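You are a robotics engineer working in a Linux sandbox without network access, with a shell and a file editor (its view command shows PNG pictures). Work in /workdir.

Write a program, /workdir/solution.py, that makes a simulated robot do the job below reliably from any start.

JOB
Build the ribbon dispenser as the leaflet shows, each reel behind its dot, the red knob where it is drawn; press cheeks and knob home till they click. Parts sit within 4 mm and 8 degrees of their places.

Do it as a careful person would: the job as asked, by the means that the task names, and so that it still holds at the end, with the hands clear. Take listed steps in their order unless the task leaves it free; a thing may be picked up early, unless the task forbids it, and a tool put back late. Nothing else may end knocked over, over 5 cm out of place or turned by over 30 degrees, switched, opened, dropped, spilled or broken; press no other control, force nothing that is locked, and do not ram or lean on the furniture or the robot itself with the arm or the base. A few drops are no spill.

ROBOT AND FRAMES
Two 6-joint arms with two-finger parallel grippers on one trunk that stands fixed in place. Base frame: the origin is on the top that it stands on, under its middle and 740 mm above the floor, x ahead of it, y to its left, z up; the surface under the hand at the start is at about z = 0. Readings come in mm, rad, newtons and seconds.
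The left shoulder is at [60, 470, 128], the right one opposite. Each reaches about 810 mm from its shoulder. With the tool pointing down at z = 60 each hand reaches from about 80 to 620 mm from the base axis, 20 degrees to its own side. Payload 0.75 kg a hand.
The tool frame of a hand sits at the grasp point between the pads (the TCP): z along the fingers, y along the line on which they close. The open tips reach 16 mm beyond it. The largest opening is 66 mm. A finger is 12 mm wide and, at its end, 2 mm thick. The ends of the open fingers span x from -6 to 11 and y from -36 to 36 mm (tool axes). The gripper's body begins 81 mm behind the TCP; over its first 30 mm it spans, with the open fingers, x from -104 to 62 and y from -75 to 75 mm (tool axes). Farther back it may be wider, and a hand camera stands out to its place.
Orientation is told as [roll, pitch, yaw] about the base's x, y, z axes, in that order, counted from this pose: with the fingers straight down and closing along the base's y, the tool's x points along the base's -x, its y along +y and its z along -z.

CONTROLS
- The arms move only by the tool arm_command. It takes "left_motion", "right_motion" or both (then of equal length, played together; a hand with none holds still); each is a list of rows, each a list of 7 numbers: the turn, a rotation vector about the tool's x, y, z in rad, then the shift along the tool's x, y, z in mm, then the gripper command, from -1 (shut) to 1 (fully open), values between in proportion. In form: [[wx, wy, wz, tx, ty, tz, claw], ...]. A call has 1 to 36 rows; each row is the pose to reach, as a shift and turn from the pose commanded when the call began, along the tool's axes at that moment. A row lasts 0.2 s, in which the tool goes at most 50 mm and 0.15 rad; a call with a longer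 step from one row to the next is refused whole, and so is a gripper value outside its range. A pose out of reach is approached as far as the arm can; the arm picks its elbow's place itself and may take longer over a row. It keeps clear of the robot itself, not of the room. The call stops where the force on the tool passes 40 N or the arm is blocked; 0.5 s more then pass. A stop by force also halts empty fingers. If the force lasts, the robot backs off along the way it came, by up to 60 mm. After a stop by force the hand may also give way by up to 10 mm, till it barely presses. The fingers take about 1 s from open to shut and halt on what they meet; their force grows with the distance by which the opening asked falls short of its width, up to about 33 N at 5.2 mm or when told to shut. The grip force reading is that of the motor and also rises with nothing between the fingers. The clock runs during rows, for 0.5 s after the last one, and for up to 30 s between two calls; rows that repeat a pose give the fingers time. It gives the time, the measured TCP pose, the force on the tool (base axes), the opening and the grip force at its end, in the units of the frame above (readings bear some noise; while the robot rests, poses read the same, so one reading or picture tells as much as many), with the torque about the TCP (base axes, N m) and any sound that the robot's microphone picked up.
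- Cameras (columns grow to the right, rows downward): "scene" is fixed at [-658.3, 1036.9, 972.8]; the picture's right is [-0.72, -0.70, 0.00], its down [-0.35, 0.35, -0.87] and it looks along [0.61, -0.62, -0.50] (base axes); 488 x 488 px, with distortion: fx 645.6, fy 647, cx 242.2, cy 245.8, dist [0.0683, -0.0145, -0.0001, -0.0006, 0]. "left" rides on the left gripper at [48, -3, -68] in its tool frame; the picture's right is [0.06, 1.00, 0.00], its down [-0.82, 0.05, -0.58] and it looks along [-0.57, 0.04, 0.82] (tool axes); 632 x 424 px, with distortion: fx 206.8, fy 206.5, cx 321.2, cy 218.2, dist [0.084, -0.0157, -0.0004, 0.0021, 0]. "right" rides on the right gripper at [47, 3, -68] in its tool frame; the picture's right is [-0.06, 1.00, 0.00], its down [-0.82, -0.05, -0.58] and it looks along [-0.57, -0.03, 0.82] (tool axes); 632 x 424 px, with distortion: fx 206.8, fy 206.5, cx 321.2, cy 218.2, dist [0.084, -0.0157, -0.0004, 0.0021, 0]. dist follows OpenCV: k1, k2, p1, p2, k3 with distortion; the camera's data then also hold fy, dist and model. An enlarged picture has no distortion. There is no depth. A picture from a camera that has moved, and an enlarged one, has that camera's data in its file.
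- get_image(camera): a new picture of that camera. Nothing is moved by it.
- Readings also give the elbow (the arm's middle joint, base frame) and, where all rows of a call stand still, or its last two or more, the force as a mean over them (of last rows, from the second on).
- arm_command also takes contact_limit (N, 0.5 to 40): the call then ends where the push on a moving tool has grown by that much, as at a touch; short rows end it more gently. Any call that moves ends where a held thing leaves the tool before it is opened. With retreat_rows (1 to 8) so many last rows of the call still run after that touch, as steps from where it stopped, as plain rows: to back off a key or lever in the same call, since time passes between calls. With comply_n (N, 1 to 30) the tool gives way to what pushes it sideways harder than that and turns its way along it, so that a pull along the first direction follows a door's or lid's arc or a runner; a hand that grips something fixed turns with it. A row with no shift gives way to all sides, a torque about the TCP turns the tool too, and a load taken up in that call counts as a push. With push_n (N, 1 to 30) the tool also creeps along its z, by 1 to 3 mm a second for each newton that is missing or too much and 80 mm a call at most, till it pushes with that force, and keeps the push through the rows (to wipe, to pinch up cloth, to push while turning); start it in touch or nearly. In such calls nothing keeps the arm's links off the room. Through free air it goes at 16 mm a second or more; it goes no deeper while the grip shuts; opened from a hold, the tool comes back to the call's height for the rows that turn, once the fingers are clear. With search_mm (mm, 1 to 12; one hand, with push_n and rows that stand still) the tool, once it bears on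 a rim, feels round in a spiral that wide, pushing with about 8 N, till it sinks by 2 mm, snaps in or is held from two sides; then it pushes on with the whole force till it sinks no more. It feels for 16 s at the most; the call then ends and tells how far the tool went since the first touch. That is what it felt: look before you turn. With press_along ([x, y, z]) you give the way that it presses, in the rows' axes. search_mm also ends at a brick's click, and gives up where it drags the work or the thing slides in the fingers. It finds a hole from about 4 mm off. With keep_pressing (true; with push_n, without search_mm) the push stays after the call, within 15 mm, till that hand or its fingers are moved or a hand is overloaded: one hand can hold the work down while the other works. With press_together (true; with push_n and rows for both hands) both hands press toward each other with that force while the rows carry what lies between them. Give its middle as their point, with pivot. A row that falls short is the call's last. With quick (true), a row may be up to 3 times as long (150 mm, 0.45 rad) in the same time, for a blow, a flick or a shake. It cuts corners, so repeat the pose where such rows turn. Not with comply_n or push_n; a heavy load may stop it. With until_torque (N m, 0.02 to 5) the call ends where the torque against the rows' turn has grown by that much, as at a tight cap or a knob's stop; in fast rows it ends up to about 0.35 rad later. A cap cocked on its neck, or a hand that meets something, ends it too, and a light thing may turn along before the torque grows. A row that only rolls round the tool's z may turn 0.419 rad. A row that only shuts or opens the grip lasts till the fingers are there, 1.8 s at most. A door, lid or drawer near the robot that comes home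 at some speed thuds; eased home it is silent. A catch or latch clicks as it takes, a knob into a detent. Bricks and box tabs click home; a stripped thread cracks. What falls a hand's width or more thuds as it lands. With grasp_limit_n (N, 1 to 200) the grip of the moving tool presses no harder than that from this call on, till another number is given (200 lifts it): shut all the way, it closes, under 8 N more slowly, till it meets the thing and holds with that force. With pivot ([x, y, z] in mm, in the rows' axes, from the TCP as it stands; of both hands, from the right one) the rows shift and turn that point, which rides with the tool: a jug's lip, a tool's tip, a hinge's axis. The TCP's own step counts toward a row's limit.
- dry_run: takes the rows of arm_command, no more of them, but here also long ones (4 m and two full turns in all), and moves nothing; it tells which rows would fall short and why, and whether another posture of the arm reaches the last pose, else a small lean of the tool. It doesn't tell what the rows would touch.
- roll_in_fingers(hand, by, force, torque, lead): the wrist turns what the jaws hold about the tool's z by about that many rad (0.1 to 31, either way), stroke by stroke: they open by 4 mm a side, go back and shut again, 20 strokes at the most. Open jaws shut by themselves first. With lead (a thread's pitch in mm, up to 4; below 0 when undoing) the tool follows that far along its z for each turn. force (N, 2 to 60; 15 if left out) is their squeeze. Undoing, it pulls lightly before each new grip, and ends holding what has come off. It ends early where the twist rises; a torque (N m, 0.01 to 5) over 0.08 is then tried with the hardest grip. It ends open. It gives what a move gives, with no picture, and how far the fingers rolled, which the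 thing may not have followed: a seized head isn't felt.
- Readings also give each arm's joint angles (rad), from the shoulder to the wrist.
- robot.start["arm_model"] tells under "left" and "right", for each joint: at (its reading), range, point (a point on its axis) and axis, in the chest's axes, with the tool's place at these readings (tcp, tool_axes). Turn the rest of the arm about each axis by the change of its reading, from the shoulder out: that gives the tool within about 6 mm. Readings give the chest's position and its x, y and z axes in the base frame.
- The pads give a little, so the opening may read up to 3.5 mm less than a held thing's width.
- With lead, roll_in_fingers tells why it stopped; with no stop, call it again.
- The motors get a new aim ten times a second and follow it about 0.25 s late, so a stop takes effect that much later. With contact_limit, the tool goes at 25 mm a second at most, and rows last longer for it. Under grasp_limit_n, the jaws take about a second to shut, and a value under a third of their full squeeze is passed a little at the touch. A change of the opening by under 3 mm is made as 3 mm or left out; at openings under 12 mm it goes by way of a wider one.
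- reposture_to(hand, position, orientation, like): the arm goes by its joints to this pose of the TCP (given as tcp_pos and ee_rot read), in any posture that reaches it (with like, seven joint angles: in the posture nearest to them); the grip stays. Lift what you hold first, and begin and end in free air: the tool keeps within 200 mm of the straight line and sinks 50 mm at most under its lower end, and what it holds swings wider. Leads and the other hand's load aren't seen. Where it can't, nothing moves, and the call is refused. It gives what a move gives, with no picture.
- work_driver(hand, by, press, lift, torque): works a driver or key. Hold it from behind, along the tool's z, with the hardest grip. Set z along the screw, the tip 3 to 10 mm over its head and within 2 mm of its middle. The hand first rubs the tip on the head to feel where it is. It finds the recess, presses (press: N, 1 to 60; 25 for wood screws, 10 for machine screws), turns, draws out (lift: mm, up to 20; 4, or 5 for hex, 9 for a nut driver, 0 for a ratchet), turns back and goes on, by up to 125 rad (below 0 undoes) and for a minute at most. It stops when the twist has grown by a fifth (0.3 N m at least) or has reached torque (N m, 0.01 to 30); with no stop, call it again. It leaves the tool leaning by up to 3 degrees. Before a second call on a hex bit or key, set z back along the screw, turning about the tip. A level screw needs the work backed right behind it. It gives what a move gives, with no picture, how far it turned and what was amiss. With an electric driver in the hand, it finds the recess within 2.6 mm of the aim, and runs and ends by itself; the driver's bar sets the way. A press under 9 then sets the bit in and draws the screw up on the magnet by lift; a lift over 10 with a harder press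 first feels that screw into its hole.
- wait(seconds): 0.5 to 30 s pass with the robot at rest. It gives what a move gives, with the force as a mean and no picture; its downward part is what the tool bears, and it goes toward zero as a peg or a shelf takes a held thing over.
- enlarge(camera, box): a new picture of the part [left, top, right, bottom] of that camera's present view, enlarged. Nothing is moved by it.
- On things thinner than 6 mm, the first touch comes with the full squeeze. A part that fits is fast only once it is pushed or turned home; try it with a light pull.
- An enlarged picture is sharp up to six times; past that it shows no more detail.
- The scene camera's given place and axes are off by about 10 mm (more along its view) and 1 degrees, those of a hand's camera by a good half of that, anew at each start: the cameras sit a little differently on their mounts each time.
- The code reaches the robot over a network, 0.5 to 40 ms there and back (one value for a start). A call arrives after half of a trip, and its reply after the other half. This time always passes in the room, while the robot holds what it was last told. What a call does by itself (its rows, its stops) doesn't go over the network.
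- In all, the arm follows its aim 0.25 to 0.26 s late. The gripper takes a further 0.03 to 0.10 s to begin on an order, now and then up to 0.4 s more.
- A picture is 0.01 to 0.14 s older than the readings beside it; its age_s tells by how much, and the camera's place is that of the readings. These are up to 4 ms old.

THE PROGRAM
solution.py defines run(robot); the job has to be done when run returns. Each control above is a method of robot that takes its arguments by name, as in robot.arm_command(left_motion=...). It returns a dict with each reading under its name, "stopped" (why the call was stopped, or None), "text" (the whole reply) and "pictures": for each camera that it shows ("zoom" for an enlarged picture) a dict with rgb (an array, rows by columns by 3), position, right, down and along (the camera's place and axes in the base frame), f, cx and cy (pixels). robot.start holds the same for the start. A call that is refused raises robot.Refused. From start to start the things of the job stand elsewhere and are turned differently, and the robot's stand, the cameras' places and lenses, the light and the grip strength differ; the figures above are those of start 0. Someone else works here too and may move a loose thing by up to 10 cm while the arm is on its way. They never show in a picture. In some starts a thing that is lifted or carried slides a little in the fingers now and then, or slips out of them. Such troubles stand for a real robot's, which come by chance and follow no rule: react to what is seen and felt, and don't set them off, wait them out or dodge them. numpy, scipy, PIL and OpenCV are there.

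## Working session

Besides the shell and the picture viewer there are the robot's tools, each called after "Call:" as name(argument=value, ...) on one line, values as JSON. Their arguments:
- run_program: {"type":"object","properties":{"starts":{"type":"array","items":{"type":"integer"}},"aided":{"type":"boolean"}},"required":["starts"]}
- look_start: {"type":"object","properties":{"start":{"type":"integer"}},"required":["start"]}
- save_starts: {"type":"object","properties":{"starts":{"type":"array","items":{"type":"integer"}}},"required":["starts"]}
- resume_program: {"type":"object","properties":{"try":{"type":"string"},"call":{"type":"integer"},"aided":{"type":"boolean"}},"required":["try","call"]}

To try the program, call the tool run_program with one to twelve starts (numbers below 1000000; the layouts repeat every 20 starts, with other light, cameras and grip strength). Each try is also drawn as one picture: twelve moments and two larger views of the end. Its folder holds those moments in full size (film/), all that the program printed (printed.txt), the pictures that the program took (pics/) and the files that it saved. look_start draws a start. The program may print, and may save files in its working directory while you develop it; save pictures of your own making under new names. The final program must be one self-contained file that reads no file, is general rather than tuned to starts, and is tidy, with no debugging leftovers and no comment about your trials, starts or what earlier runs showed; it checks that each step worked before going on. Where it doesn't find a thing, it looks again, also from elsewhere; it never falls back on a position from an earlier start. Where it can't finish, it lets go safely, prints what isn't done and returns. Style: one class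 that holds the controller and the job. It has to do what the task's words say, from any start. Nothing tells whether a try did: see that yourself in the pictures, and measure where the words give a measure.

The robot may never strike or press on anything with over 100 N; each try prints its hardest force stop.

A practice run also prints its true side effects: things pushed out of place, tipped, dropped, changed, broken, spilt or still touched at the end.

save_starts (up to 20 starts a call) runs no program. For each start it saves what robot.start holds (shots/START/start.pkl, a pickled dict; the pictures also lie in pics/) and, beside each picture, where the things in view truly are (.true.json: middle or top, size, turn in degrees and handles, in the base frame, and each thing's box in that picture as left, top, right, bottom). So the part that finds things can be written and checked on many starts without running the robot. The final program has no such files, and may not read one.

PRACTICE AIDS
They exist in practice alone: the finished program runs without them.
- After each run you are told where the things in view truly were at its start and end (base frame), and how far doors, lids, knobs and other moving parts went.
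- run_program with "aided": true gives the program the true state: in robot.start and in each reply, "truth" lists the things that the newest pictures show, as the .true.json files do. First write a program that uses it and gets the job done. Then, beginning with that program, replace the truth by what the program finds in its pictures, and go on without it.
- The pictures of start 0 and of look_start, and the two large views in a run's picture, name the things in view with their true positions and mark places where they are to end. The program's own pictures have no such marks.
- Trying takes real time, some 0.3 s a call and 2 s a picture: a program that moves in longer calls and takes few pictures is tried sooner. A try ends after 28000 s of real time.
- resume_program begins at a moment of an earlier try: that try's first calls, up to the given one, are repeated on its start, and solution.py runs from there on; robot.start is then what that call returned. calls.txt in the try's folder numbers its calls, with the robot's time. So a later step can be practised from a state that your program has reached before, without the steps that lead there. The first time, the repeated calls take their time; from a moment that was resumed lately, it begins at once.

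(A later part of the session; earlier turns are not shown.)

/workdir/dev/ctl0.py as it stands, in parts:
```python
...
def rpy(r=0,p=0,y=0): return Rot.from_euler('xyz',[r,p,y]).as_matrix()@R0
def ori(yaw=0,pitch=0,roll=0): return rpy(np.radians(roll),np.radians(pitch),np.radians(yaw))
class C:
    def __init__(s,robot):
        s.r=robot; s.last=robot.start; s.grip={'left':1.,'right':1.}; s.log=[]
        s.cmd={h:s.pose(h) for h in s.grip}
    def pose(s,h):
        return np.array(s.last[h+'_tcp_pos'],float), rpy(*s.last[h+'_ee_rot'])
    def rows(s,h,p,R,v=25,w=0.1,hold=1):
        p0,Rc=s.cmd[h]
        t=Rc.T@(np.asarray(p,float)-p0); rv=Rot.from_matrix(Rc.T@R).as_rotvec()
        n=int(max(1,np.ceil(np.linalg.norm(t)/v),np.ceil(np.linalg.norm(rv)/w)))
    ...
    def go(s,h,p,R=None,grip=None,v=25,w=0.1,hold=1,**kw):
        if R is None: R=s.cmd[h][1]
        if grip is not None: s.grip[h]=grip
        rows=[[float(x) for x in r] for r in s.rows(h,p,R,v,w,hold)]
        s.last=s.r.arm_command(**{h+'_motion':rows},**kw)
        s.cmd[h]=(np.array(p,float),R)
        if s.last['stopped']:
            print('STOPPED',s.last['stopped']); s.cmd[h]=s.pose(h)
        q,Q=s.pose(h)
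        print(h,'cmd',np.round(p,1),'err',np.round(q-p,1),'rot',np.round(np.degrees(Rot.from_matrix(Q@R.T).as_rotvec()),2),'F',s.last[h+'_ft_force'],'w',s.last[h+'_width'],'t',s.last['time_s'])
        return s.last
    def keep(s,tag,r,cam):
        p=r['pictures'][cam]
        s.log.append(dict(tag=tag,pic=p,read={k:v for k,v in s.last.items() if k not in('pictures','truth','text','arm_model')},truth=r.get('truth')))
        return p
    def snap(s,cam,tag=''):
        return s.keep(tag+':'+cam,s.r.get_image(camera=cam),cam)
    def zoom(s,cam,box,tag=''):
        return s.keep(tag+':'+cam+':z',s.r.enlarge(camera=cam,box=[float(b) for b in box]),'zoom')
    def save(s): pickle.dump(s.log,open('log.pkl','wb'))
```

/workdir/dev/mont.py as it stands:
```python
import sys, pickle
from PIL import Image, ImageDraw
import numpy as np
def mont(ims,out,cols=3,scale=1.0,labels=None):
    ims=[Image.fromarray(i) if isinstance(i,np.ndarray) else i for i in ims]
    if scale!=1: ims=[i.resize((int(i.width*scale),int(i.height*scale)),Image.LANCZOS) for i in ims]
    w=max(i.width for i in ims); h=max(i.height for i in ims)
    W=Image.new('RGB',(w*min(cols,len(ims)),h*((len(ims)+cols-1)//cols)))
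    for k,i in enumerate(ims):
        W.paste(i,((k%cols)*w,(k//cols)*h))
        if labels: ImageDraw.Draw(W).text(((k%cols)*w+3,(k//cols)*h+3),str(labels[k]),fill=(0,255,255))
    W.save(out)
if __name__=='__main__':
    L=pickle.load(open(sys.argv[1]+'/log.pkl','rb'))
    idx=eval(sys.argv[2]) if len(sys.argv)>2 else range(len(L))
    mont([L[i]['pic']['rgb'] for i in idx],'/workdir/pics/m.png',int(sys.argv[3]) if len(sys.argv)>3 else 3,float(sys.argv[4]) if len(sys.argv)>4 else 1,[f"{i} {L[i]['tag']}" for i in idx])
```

View /workdir/pics/m.png

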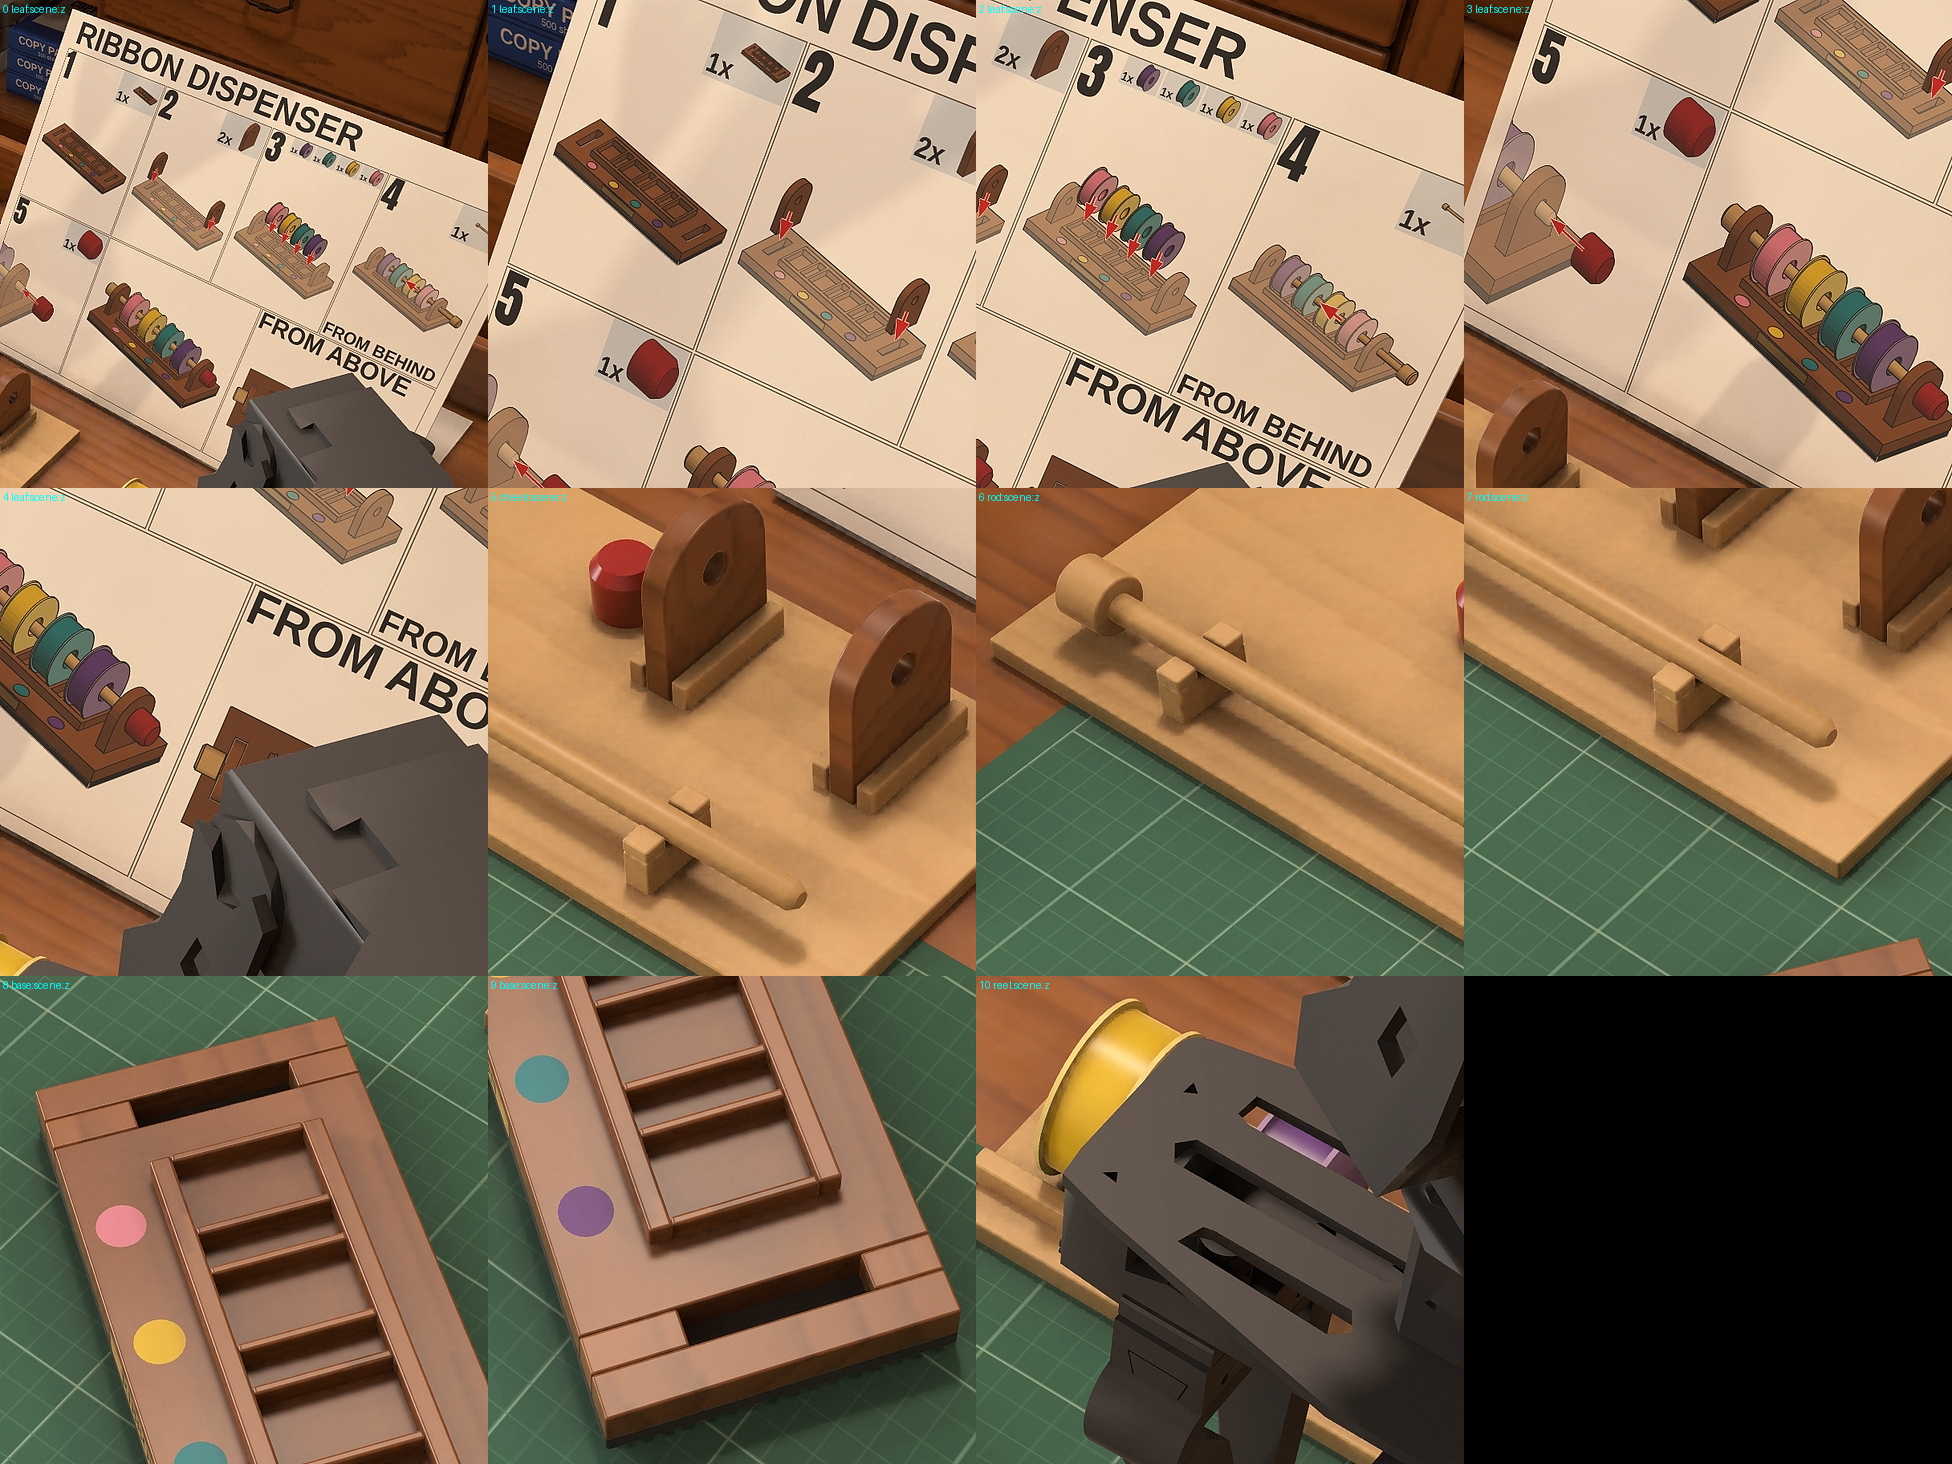

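```bash
cd /workdir; python3 dev/mont.py runs/003_start3 '[11,13,14,15]' 2
```

```text
(no output)
```

View /workdir/pics/m.png

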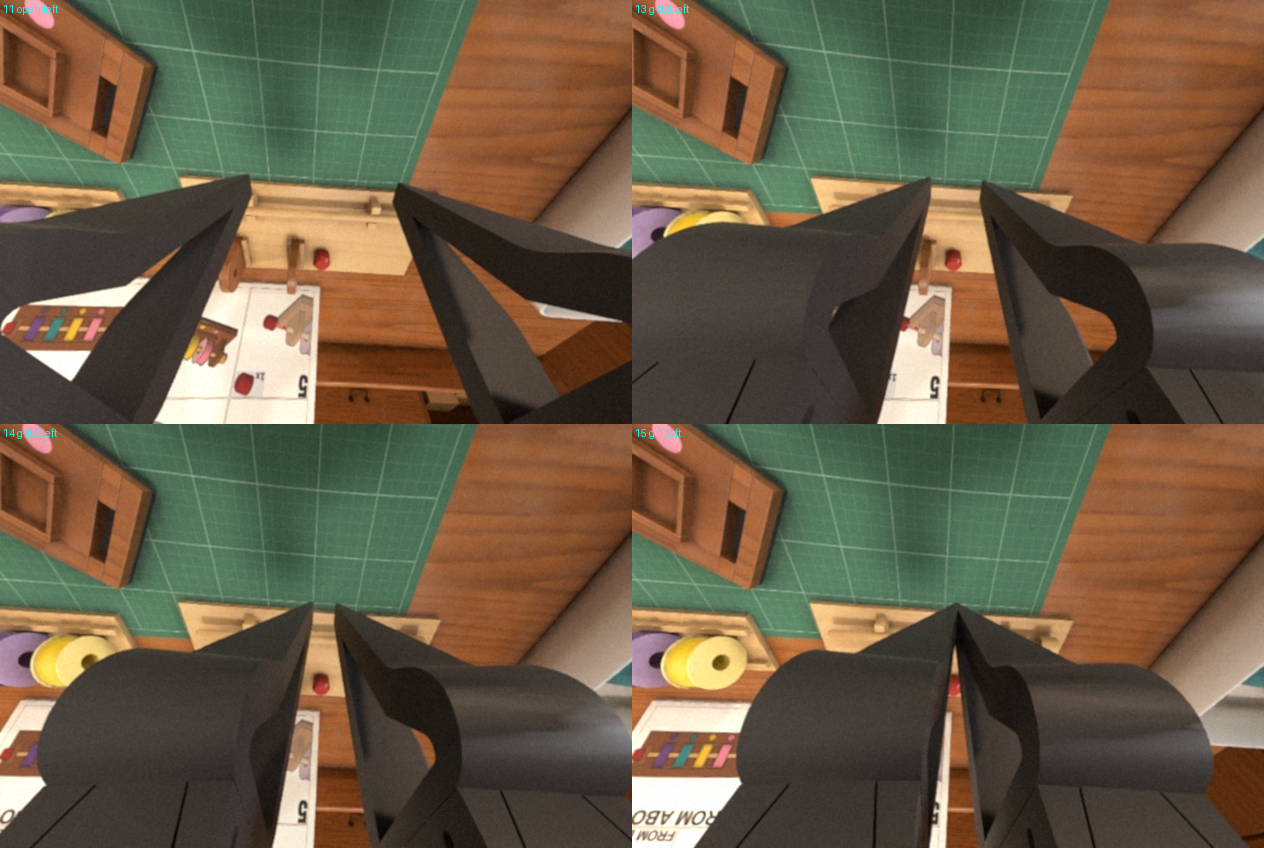

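```bash
cd /workdir; cat >> dev/ctl0.py <<'EOF'
def project(p,X):
    d=np.asarray(X,float)-p['position']
    x=d@p['right']/(d@p['along']); y=d@p['down']/(d@p['along'])
    return np.stack([p['cx']+p['f']*x,p['cy']+p.get('fy',p['f'])*y],-1)
def box_for(c,cam,X,z):
    p=dict(c.r.start['pictures'][cam])
    if cam!='scene':
        q0=np.array(c.r.start[cam+'_tcp_pos']);Q0=rpy(*c.r.start[cam+'_ee_rot']);q,Q=c.pose(cam)
        D=Q@Q0.T
        p['position']=q+D@(p['position']-q0)
        for k in('right','down','along'):p[k]=D@p[k]
    H,W=p['rgb'].shape[:2]
    u,v=project(p,X); w,h=W/z,H/z
    l=np.clip(u-w/2,0,W-w);t=np.clip(v-h/2,0,H-h)
    return [l,t,l+w,t+h]
EOF
cat dev/ctl0.py > solution.py; cat >> solution.py <<'EOF'
def run(robot):
    c=C(robot)
    B=[252,-36,16]
    c.go('left',[300,330,220],ori())
    for p,R in [([290,-36,200],ori()),([290,-36,110],ori()),([240,-36,110],ori(0,20)),([170,-36,80],ori(0,-0)),([252,-130,130],ori(90,0)),([252,-190,60],ori(90,-20)),([120,-100,70],ori(0,-20))]:
        c.go('right',p,R); c.snap('right','base'); c.zoom('right',box_for(c,'right',B,2),'base')
    c.go('right',[330,-140,120],ori())
    for p,R in [([440,-140,120],ori()),([400,-330,80],ori(60,-10)),([421,-330,80],ori(90,-20))]:
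        c.go('right',p,R); c.snap('right','reel'); c.zoom('right',box_for(c,'right',[421,-224,36],3),'reel')
    c.go('right',[280,-300,150],ori(90,-20))
    for p,R,X in [([480,162,130],ori(0,-10),[474,162,39]),([440,250,110],ori(-70,-10),[474,162,39]),([470,320,100],ori(0,0),[483,317,19]),([420,280,90],ori(0,0),[395,290,27]),([420,90,110],ori(0,0),[395,70,27])]:
        c.go('left',p,R); c.snap('left','board'); c.zoom('left',box_for(c,'left',X,3),'board')
    c.go('left',[280,60,120],ori(90,0),grip=-0.3)
    c.go('right',[280,-100,200],ori(90,-20))
    c.snap('right','grip'); c.zoom('right',box_for(c,'right',[280,60,150],3),'grip')
    c.go('left',[280,60,120],ori(0,0))
    c.snap('right','grip'); c.zoom('right',box_for(c,'right',[280,60,150],3),'grip')
    c.save()
EOF
```

```text
(no output)
```

Call:
run_program(starts=[0], aided=true)

```text
start 0: the program ran to its end; ended at 53 s after 55 calls; force stops 0; side effects: none; picture: runs/004_start0/film.png
truly, at the start (base frame, mm): dispenser base middle [252.0, -36.0, 14.0], turned -88.0 degrees; satin reel middle [421.0, -168.0, 36.0], turned -180.0 degrees; satin reel middle [421.0, -56.0, 36.0], turned -180.0 degrees; satin reel middle [421.0, -224.0, 36.0], turned -180.0 degrees; satin reel middle [421.0, -112.0, 36.0], turned -180.0 degrees; dispenser rod middle [395.0, 183.0, 27.0], turned 0.0 degrees; end cheek middle [474.0, 162.0, 39.0], turned -90.0 degrees; end cheek middle [474.0, 87.0, 39.0], turned -90.0 degrees; rod knob middle [483.0, 317.0, 19.0], turned 104.0 degrees; reel rack middle [420.0, -140.0, 8.0], turned -90.0 degrees; parts board middle [441.0, 182.0, 14.0], turned -90.0 degrees; dispenser leaflet middle [635.0, -18.0, 133.0], turned -90.0 degrees
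truly, at the end (base frame, mm): dispenser base middle [252.0, -36.0, 14.0], turned -88.0 degrees; satin reel middle [421.0, -171.0, 37.0], turned 121.0 degrees; satin reel middle [475.0, -179.0, 28.0], turned -97.0 degrees; satin reel middle [422.0, -223.0, 36.0], turned 180.0 degrees; satin reel middle [421.0, -125.0, 38.0], turned 110.0 degrees; dispenser rod middle [395.0, 183.0, 27.0], turned 0.0 degrees; end cheek middle [474.0, 162.0, 39.0], turned -90.0 degrees; end cheek middle [474.0, 87.0, 39.0], turned -90.0 degrees; rod knob middle [483.0, 317.0, 19.0], turned 104.0 degrees; parts board middle [441.0, 182.0, 14.0], turned -90.0 degrees; reel rack middle [421.0, -139.0, 8.0], turned -90.0 degrees; dispenser leaflet middle [635.0, -18.0, 133.0], turned -90.0 degrees
left cmd [300 330 220] err [ 1.2 -1.8 -0.9] rot [0.   0.29 0.  ] F [0.7, -1.1, 0.7] w 66.1 t 2.2
right cmd [290 -36 200] err [ 2.8 -2.   2.4] rot [0.06 0.   0.11] F [-1.6, -1.9, -1.3] w 66.1 t 3.5
right cmd [290 -36 110] err [3.5 0.5 5. ] rot [ 0.57 -0.29  0.12] F [0.2, 0.8, 0.4] w 66.1 t 5.2
right cmd [240 -36 110] err [-2.4  0.4  1.3] rot [-0.16 -0.58  0.06] F [-1.3, -2.0, -0.4] w 66.1 t 6.8
right cmd [170 -36  80] err [ 2.4  1.2 -4.1] rot [-0.4  -0.17  0.4 ] F [1.1, 3.0, -0.4] w 66.1 t 8.5
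right cmd [ 252 -130  130] err [-0.1  3.5 -2.8] rot [-0.   -0.11 -0.1 ] F [0.8, 2.4, 0.3] w 66.1 t 12.5
right cmd [ 252 -190   60] err [-0.2  2.1 -0.3] rot [0.11 0.   0.18] F [0.5, 2.1, -0.4] w 66.1 t 14.2
right cmd [ 120 -100   70] err [ 61.7 -44.6  -4.1] rot [-0.28 -0.35 40.37] F [-0.9, -1.3, -0.4] w 66.1 t 16.8
right cmd [ 330 -140  120] err [ 31.3 106.   -2.9] rot [-1.100e-01 -4.000e-02  4.051e+01] F [-2.1, -2.9, -1.2] w 66.1 t 19.4
right cmd [ 440 -140  120] err [-43.8 136.8  -0.7] rot [ 0.21 -0.23 40.51] F [-1.6, -2.2, -0.1] w 66.1 t 20.6
right cmd [ 400 -330   80] err [ 91.1 155.  -12.9] rot [ 0.54  0.9  40.27] F [3.4, 2.0, -1.0] w 66.1 t 23.7
right cmd [ 421 -330   80] err [ 82.5 169.5  -5. ] rot [ 0.25  0.5  40.43] F [-3.9, -2.0, -0.9] w 66.1 t 25.8
right cmd [ 280 -300  150] err [100.9  71.   -8.4] rot [ 0.19  0.66 40.49] F [2.3, 1.7, -0.2] w 66.1 t 28.0
left cmd [480 162 130] err [-0.7  0.8 -0.1] rot [-0.11  0.6   0.1 ] F [-2.7, 2.8, -0.5] w 66.1 t 30.9
left cmd [440 250 110] err [ 1.2 -3.5 -5.8] rot [-0.19  0.77  0.25] F [2.5, -0.7, -0.5] w 66.1 t 34.4
left cmd [470 320 100] err [-3.  -2.7 -1. ] rot [-0.51  0.29 -0.4 ] F [-3.0, 0.6, 0.6] w 66.1 t 37.8
left cmd [420 280  90] err [ 0.6 -1.3 -5.4] rot [-0.11  0.69 -0.11] F [2.4, -0.4, -1.1] w 66.1 t 39.3
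left cmd [420  90 110] err [-1.2  2.1  0. ] rot [ 0.11  0.11 -0.11] F [-1.1, 3.8, -0.4] w 66.1 t 41.7
left cmd [280  60 120] err [ 2.8 -0.8 -6.8] rot [ 0.92  0.28 -0.22] F [1.7, -2.7, -0.1] w 23.5 t 45.8
right cmd [ 280 -100  200] err [-28.7  16.7  -3.9] rot [-0.08 -0.15 40.6 ] F [-1.3, -1.1, -1.2] w 66.1 t 48.4
left cmd [280  60 120] err [ 1.6  0.8 -6.9] rot [1.03 0.29 0.51] F [1.3, -0.2, -0.8] w 23.5 t 52.4
```

```bash
cd /workdir; python3 dev/mont.py runs/004_start0 '[1,2,5,9,10,11,21,23,25,27,29,30]' 3
```

```text
(no output)
```

View /workdir/pics/m.png

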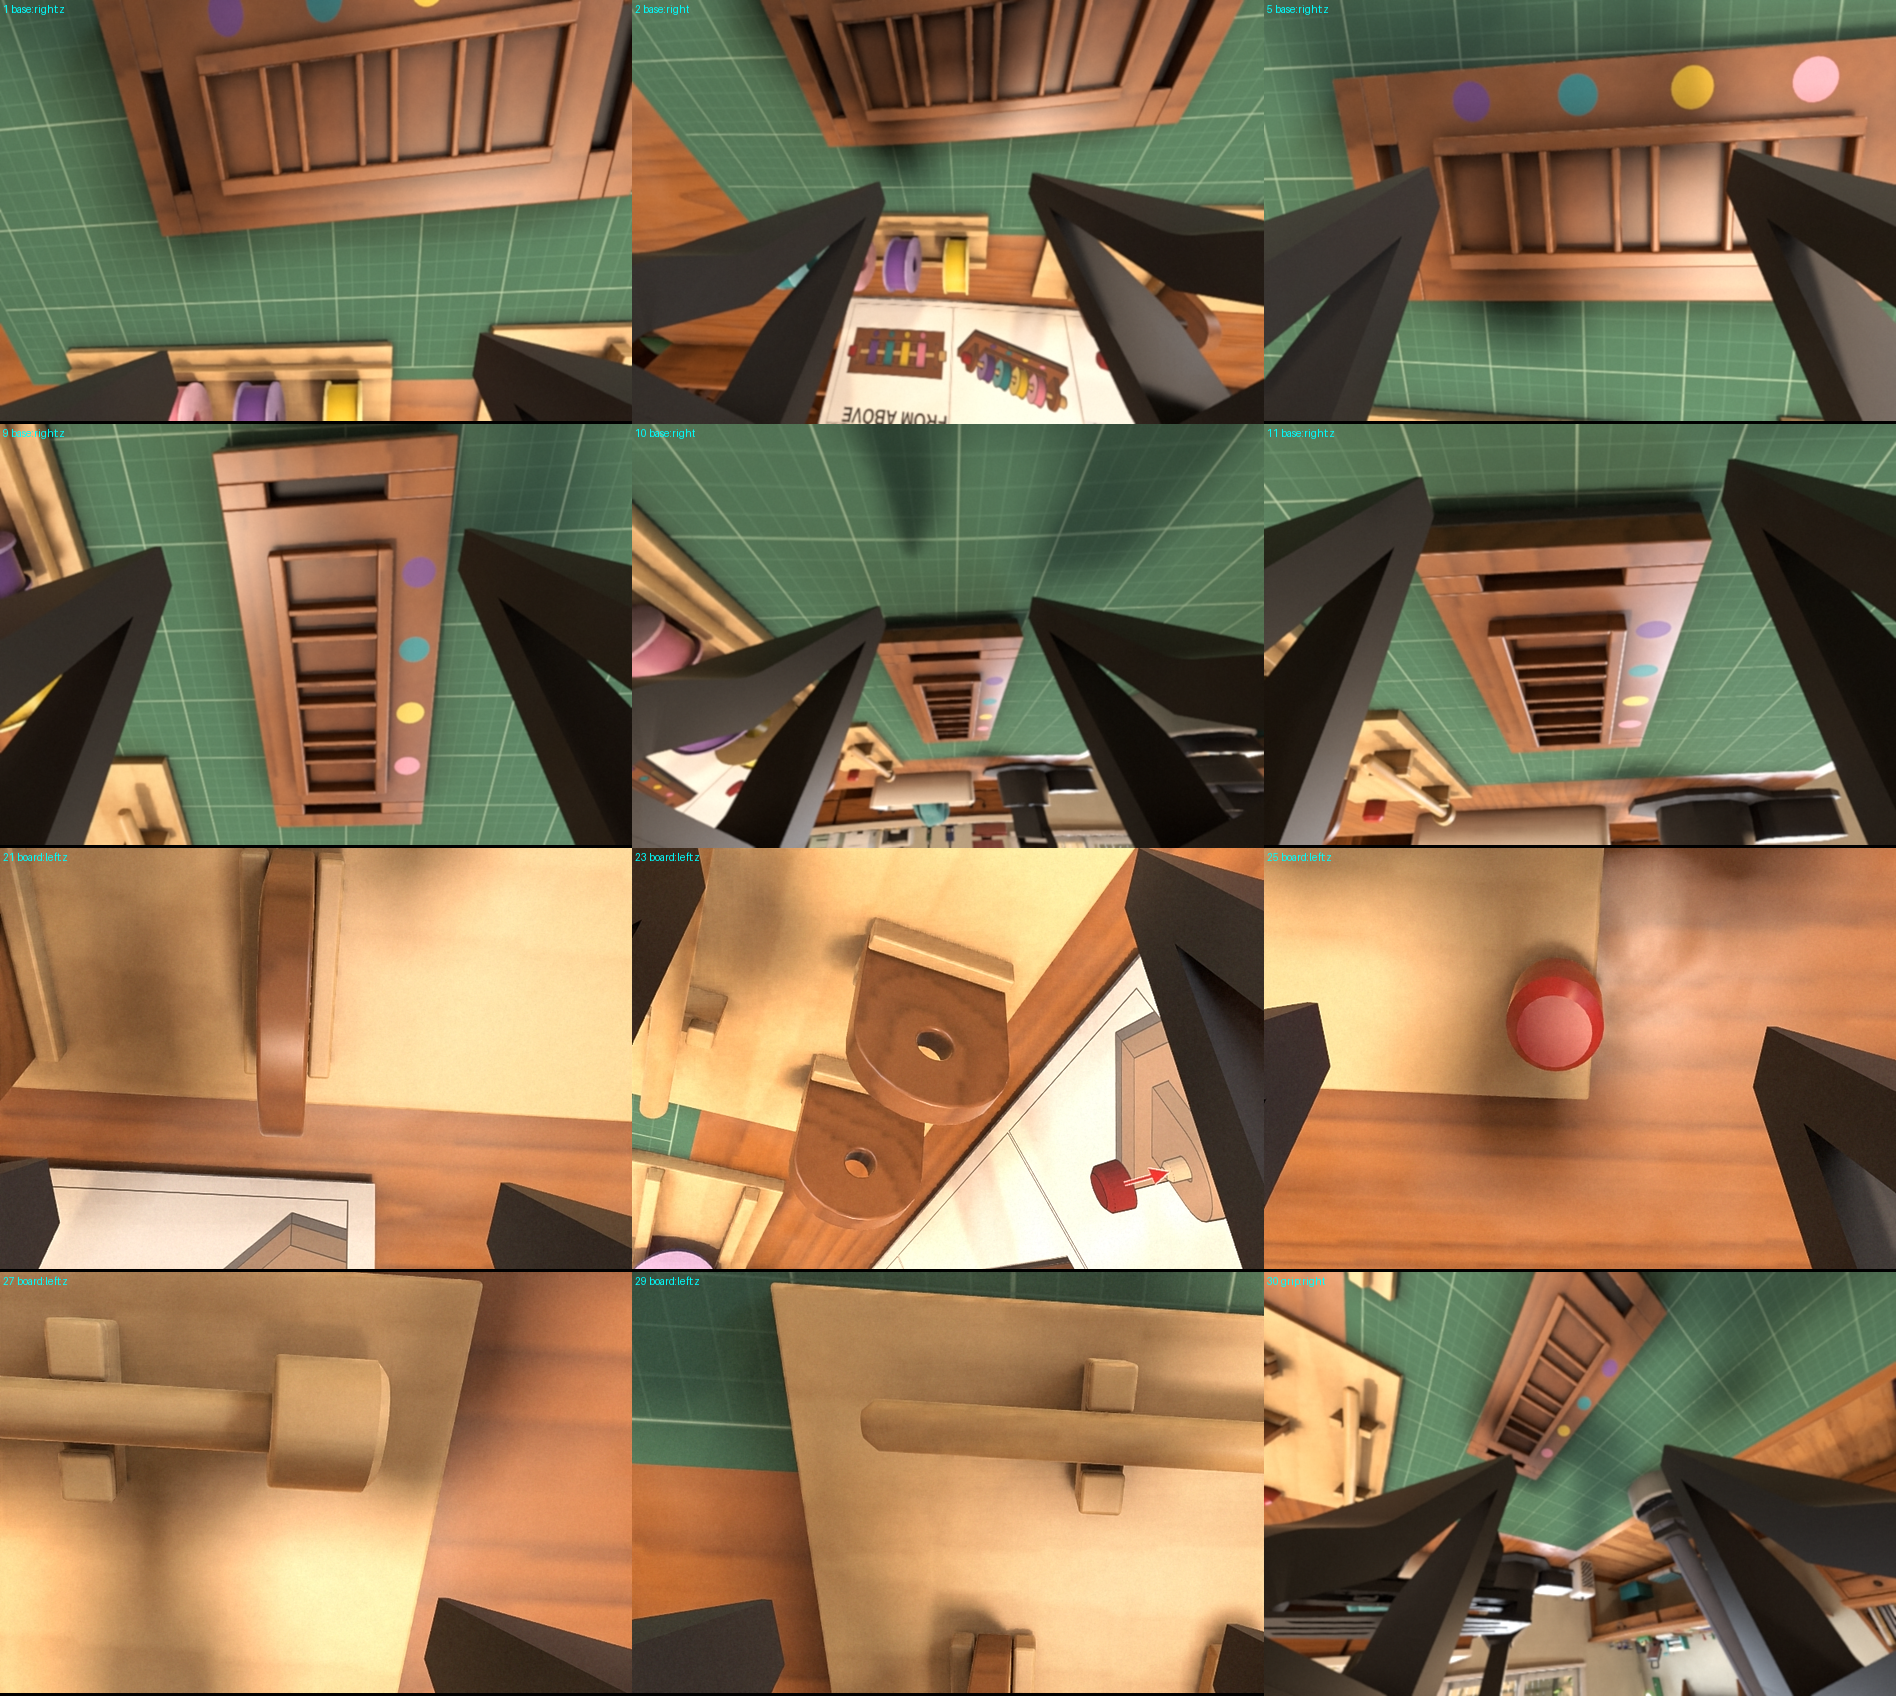

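```bash
cd /workdir; cat > dev/meas.py <<'EOF'
import numpy as np, cv2, pickle, json
from scipy.spatial.transform import Rotation as Rot
from scipy.optimize import least_squares
from PIL import Image
def load(run): return pickle.load(open(f'/workdir/runs/{run}/log.pkl','rb'))
def K(p): return np.array([[p['f'],0,p['cx']],[0,p.get('fy',p['f']),p['cy']],[0,0,1.]])
def D(p): return np.array(p.get('dist',np.zeros(5)),float)
def camR(p):
    R=np.array([p['right'],p['down'],p['along']]).T
    u,s,v=np.linalg.svd(R); return u@v
def proj(p,R,t,X):
    # R,t: object->camera
    return cv2.projectPoints(np.asarray(X,float).reshape(-1,1,3),cv2.Rodrigues(R)[0],t.astype(float),K(p),D(p))[0].reshape(-1,2)
def objcam(p,pos,Ro):
    Rc=camR(p); return Rc.T@Ro, Rc.T@(np.asarray(pos,float)-p['position'])
def rect(p,R,t,origin,u,v,ur,vr,s=5,grid=10):
    a=np.arange(ur[0],ur[1],1/s);b=np.arange(vr[1],vr[0],-1/s)
    A,B=np.meshgrid(a,b)
    X=np.asarray(origin,float)+A[...,None]*np.asarray(u,float)+B[...,None]*np.asarray(v,float)
    uv=proj(p,R,t,X.reshape(-1,3)).reshape(*A.shape,2).astype(np.float32)
    im=cv2.remap(p['rgb'],uv[...,0],uv[...,1],cv2.INTER_CUBIC)
    ov=im.copy()
    for g in range(int(np.ceil(ur[0]/grid))*grid,int(ur[1]),grid):
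        x=int(round((g-ur[0])*s)); cv2.line(ov,(x,0),(x,im.shape[0]),(0,255,255),1); cv2.putText(im,str(g),(x+1,10),0,.35,(255,255,255)); cv2.putText(ov,str(g),(x+1,10),0,.35,(255,255,255))
    for g in range(int(np.ceil(vr[0]/grid))*grid,int(vr[1]),grid):
        y=int(round((vr[1]-g)*s)); cv2.line(ov,(0,y),(im.shape[1],y),(0,255,255),1); cv2.putText(im,str(g),(1,y-1),0,.35,(255,255,255)); cv2.putText(ov,str(g),(1,y-1),0,.35,(255,255,255))
    return cv2.addWeighted(im,.7,ov,.3,0)
EOF
cat > dev/t1.py <<'EOF'
import sys; sys.path.insert(0,'/workdir/dev')
from meas import *
p=json.load(open('runs/002_start3/pics/003_zoom.json')); p['rgb']=np.array(Image.open('runs/002_start3/pics/003_zoom.png').convert('RGB')); p['position']=np.array(p['position'])
# base frame: +x toward purple end, dots on -y
R,t=objcam(p,[235,-66,0],Rot.from_euler('z',-124,degrees=True).as_matrix())
X=np.array([[-120,-48,18],[-120,48,18],[120,48,18],[120,-48,18.]])
uv=np.array([[84,92],[241,50],[389,407],[201,464.]])
print(proj(p,R,t,X))
r=least_squares(lambda x:np.r_[(proj(p,Rot.from_rotvec(x[:3]).as_matrix()@R,t+x[3:],X)-uv).ravel(),x[:3]*30],np.zeros(6)); print(r.x,r.fun)
R=Rot.from_rotvec(r.x[:3]).as_matrix()@R;t=t+r.x[3:]
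a=rect(p,R,t,[0,0,18],[1,0,0],[0,1,0],(-130,130),(-60,60),6)
b=rect(p,R,t,[0,0,28],[1,0,0],[0,1,0],(-130,130),(-40,45),6)
Image.fromarray(np.vstack([a,b])).save('pics/m.png')
EOF
python3 dev/t1.py
```

```text
[[ 97.906981    94.87941337]
 [254.86598326  55.97191023]
 [405.63225818 416.85793475]
 [219.88024346 473.46919145]]
[-0.01382852  0.02079622 -0.01637884 -8.03998648 -4.19976696 -2.5523101 ] [-0.12965266 -0.7050294   0.17742125  0.63894525 -0.28292369 -0.5340222
  0.23971739  0.58604494 -0.41485558  0.62388653 -0.49136517]
```

View /workdir/pics/m.png

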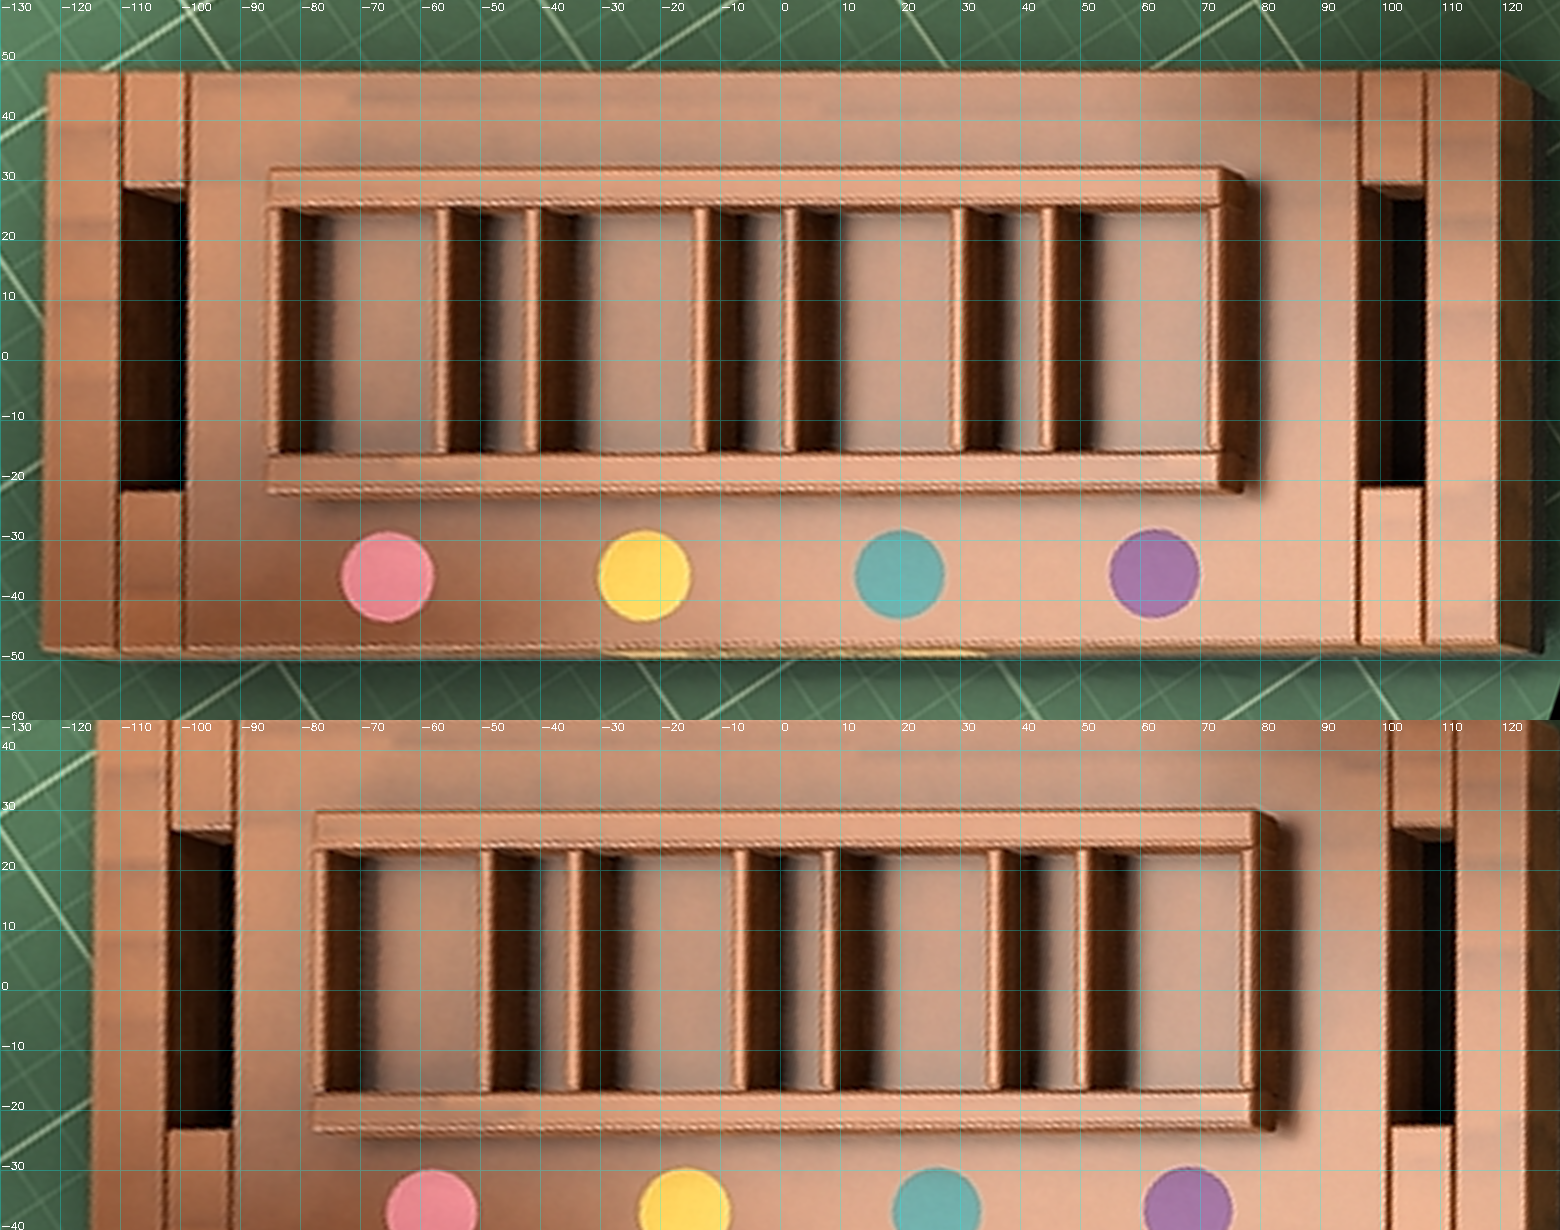

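```bash
cd /workdir; python3 - <<'EOF'
s=open('dev/ctl0.py').read()
s=s.replace("""        q,Q=s.pose(h)
        print(h,""","""        q,Q=s.pose(h)
        for l in s.last['text'].split('\\n'):
            if not l.startswith(('time_s','left_','right_','chest','left joints','right joints')): print('   >>',l)
        if np.linalg.norm(q-p)>15 or Rot.from_matrix(Q@R.T).magnitude()>0.06: s.cmd[h]=(q,Q)
        print(h,""")
s=s.replace("print(h,'cmd'","if s.verbose or s.cmd[h][1] is not R: print(h,'cmd'").replace("class C:","class C:\n    verbose=True")
s+='''
def look_pose(X,dist,yaw,pitch,roll=0):
    R=ori(yaw,pitch,roll)
    d=np.array([-np.sin(np.radians(12)),0,np.cos(np.radians(12))])
    return np.asarray(X,float)-R@(np.array([48,0,-68.])+d*dist),R
'''
open('dev/ctl0.py','w').write(s)
EOF
cat dev/ctl0.py > solution.py; cat >> solution.py <<'EOF'
def run(robot):
    c=C(robot); c.verbose=False
    t=[t for t in robot.start['truth'] if t['name']=='dispenser base'] if isinstance(robot.start['truth'],list) else None
    print(str(robot.start['truth'])[:300])
    B=np.array([235,-66,18.])
    c.go('right',[200,-350,220],ori()); 
    sc=robot.start['pictures']['scene']
    a=sc['along']; z=np.array([0,0,-1.]); z=z-a*(a@z); z/=np.linalg.norm(z)
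    for ang in [0,90]:
        y=np.cross(z,-a); R=np.array([-a,y,z]).T@Rot.from_euler('z',ang,degrees=True).as_matrix()
        c.go('left',[230,130,130],R,grip=0); c.zoom('scene',box_for(c,'scene',np.array([230,130,130])-z*45,3),'fing')
    c.go('left',[200,200,200],ori(),grip=1)
    for g in [1,0.3,-0.4,-1]:
        c.go('left',[200,200,200],ori(),grip=g,hold=4); c.snap('left','g'); c.zoom('left',[211,130,431,278],'g')
    c.go('left',[200,200,200],ori(),grip=1)
    rng=np.random.default_rng(0)
    for h in ['left','right']:
        for k in range(16):
            yaw=rng.uniform(-100,20) if h=='left' else rng.uniform(-30,110)
            p,R=look_pose(B+[0,0,0],rng.uniform(170,260),yaw,rng.uniform(-30,5))
            c.go(h,p,R); c.zoom(h,box_for(c,h,B,1.8),'fk')
            if k%8==7:
                for ax in range(3):
                    for sg in (1,-1):
                        d=np.zeros(3); d[ax]=20*sg
                        c.go(h,p+d,R); c.go(h,p,R); c.zoom(h,box_for(c,h,B,1.8),'bl')
        c.go(h,[250,330 if h=='left' else -330,220],ori())
    c.save()
EOF
```

```text
(no output)
```

Call:
run_program(starts=[3], aided=true)

```text
start 3: the program ran to its end; ended at 141 s after 157 calls; force stops 0; side effects: none; picture: runs/005_start3/film.png
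truly, at the start (base frame, mm): dispenser base middle [235.0, -66.0, 14.0], turned -124.0 degrees; satin reel middle [421.0, -168.0, 36.0], turned 180.0 degrees; satin reel middle [421.0, -56.0, 36.0], turned 180.0 degrees; satin reel middle [421.0, -224.0, 36.0], turned 180.0 degrees; satin reel middle [421.0, -112.0, 36.0], turned 180.0 degrees; dispenser rod middle [382.0, 192.0, 27.0], turned 0.0 degrees; end cheek middle [461.0, 171.0, 39.0], turned -90.0 degrees; end cheek middle [461.0, 96.0, 39.0], turned -90.0 degrees; rod knob middle [463.0, 207.0, 19.0], turned 154.0 degrees; reel rack middle [420.0, -140.0, 8.0], turned -90.0 degrees; parts board middle [428.0, 191.0, 14.0], turned -90.0 degrees; dispenser leaflet middle [631.0, -3.0, 133.0], turned -92.0 degrees
truly, at the end (base frame, mm): dispenser base middle [235.0, -66.0, 14.0], turned -124.0 degrees; satin reel middle [421.0, -168.0, 36.0], turned 180.0 degrees; satin reel middle [421.0, -56.0, 36.0], turned 180.0 degrees; satin reel middle [421.0, -224.0, 36.0], turned 180.0 degrees; satin reel middle [421.0, -112.0, 36.0], turned 180.0 degrees; dispenser rod middle [382.0, 192.0, 27.0], turned 0.0 degrees; end cheek middle [461.0, 171.0, 39.0], turned -90.0 degrees; end cheek middle [461.0, 96.0, 39.0], turned -90.0 degrees; rod knob middle [463.0, 207.0, 19.0], turned 154.0 degrees; teal t-shirt middle [331.0, 573.0, 36.0], its own corners (two of the hem, then the upper outer ends) [[335.0, 494.0, 5.0], [327.0, 566.0, 5.0], [429.0, 622.0, 5.0], [254.0, 518.0, 5.0]], the middle of its top edge [354.0, 657.0, 9.0], 20% lying open; parts board middle [428.0, 191.0, 14.0], turned -90.0 degrees; washing tub middle [340.0, 570.0, 35.0], turned 0.0 degrees; checked napkin middle [309.0, -584.0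, 20.0], its own corners [[237.0, -535.0, 1.0], [278.0, -643.0, 1.0], [277.0, -620.0, 38.0], [365.0, -463.0, 3.0]], 22% lying open; reel rack middle [420.0, -140.0, 8.0], turned -90.0 degrees
m can: row 2 (row 2: the arm would meet the robot's body; short by 8.0 mm and 0.07 rad)
left cmd [185.7 -50.5 140.1] err [ 31.5 -12.   15.8] rot [ 4.23 15.49  7.03] F [1.3, -4.5, 0.5] w 65.9 t 55.9
   >> left hand out of reach, approached as far as the arm can: row 1 (row 1: the arm would meet the robot's body; short by 14.0 mm and 0.087 rad)
left cmd [191.5 -55.6 155.5] err [25.7 -6.8  0.4] rot [2.43 9.62 3.08] F [0.7, -4.9, 0.2] w 65.9 t 56.7
   >> left hand out of reach, approached as far as the arm can: row 3 (row 3: joint 3 at its end (1 is at the shoulder); short by 6.0 mm and 0.052 rad)
left cmd [238.2 -68.9 194.6] err [-15.6   5.  -11.5] rot [-3.56 -6.81 18.77] F [-0.3, 2.0, -1.3] w 65.9 t 57.8
   >> left hand out of reach, approached as far as the arm can: row 3 (row 3: the arm would meet the robot's body; short by 5.0 mm and 0.087 rad)
left cmd [208.8 -51.7 142.7] err [ 2.2 18.5  7.3] rot [ -1.12  -0.57 -16.57] F [-0.8, 2.5, -0.8] w 65.9 t 61.1
   >> left hand out of reach, approached as far as the arm can: row 1 (row 1: the arm would meet the robot's body; short by 4.0 mm and 0.087 rad)
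left cmd [226.5 -67.  136.3] err [-14.1  33.5  13.8] rot [ -3.56  -8.93 -50.95] F [-0.7, 1.8, -0.3] w 65.9 t 61.8
   >> left hand out of reach, approached as far as the arm can: row 1 (row 1: the arm would meet the robot's body; short by 11.0 mm and 0.0 rad)
left cmd [206.5 -67.  136.3] err [ 11.7  -4.2 -10.9] rot [ 0.95  0.22 -0.34] F [0.7, -4.7, 0.2] w 65.9 t 66.2
   >> left hand out of reach, approached as far as the arm can: row 1 (row 1: the arm is stretched; short by 7.0 mm and 0.0 rad)
   >> right hand out of reach, approached as far as the arm can: row 3 (row 3: the arm would meet the robot's body; short by 11.0 mm and 0.087 rad)
right cmd [149.6 -71.2 171.2] err [49.6  7.   7.6] rot [  1.42  15.96 -13.86] F [0.8, 2.8, 1.5] w 65.9 t 82.9
   >> right hand out of reach, approached as far as the arm can: row 8 (row 8: the arm would meet the robot's body; short by 2.0 mm and 0.052 rad)
right cmd [195.4 -85.8 125.3] err [  8.8 -12.3   3.5] rot [ 0.91 -0.08 14.01] F [-0.2, -2.2, 0.1] w 65.9 t 89.9
   >> right hand out of reach, approached as far as the arm can: row 7 (row 7: the arm would meet the robot's body; short by 8.0 mm and 0.105 rad)
right cmd [176.6 -63.9 189.6] err [ 20.7  -2.2 -28.7] rot [-3.27  4.69 22.32] F [-0.2, -0.2, -1.0] w 65.9 t 93.6
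right cmd [234.6 -64.  126.9] err [-1.6  4.2 14.5] rot [ 1.54 -0.53 -0.24] F [-1.1, 0.0, -0.5] w 65.9 t 121.9
```

```bash
cd /workdir; head -8 runs/005_start3/printed.txt | cut -c1-250; python3 dev/mont.py runs/005_start3 '[0,1,3,5,7,9]' 3
```

```text
[{'name': 'dispenser base', 'centre': [235.0, -66.0, 14.0], 'size': [240.0, 97.0, 28.0], 'yaw': -124.0, 'tilt': 0, 'foot_top_z': [0.0, 28.0]}, {'name': 'satin reel', 'centre': [421.0, -168.0, 36.0], 'size': [56.0, 56.0, 22.0], 'yaw': 180.0, 'tilt': 9
   >> left hand out of reach, approached as far as the arm can: row 6 (row 6: the arm would meet the robot's body; short by 15.0 mm and 0.035 rad)
left cmd [187.6 -45.3 128.8] err [  9.1 129.1  36.1] rot [ 3.16 13.96 12.06] F [0.0, 1.4, 0.2] w 65.9 t 23.1
   >> left hand out of reach, approached as far as the arm can: row 15 (row 15: the arm is stretched; short by 11.0 mm and 0.105 rad)
left cmd [234.6 -69.2 187.9] err [-9.7 15.8 -2.5] rot [-1.78 -1.24 10.5 ] F [-0.4, 1.8, 0.3] w 65.9 t 26.8
   >> left hand out of reach, approached as far as the arm can: row 11 (row 11: the arm would meet the robot's body; short by 1.0 mm and 0.052 rad)
   >> left hand out of reach, approached as far as the arm can: row 1 (row 1: the arm would meet the robot's body; short by 9.0 mm and 0.087 rad)
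left cmd [149.9 -84.4 164.2] err [62.3 32.4  3. ] rot [  4.05  19.94 -41.96] F [1.0, -3.8, 0.6] w 65.9 t 30.3
```

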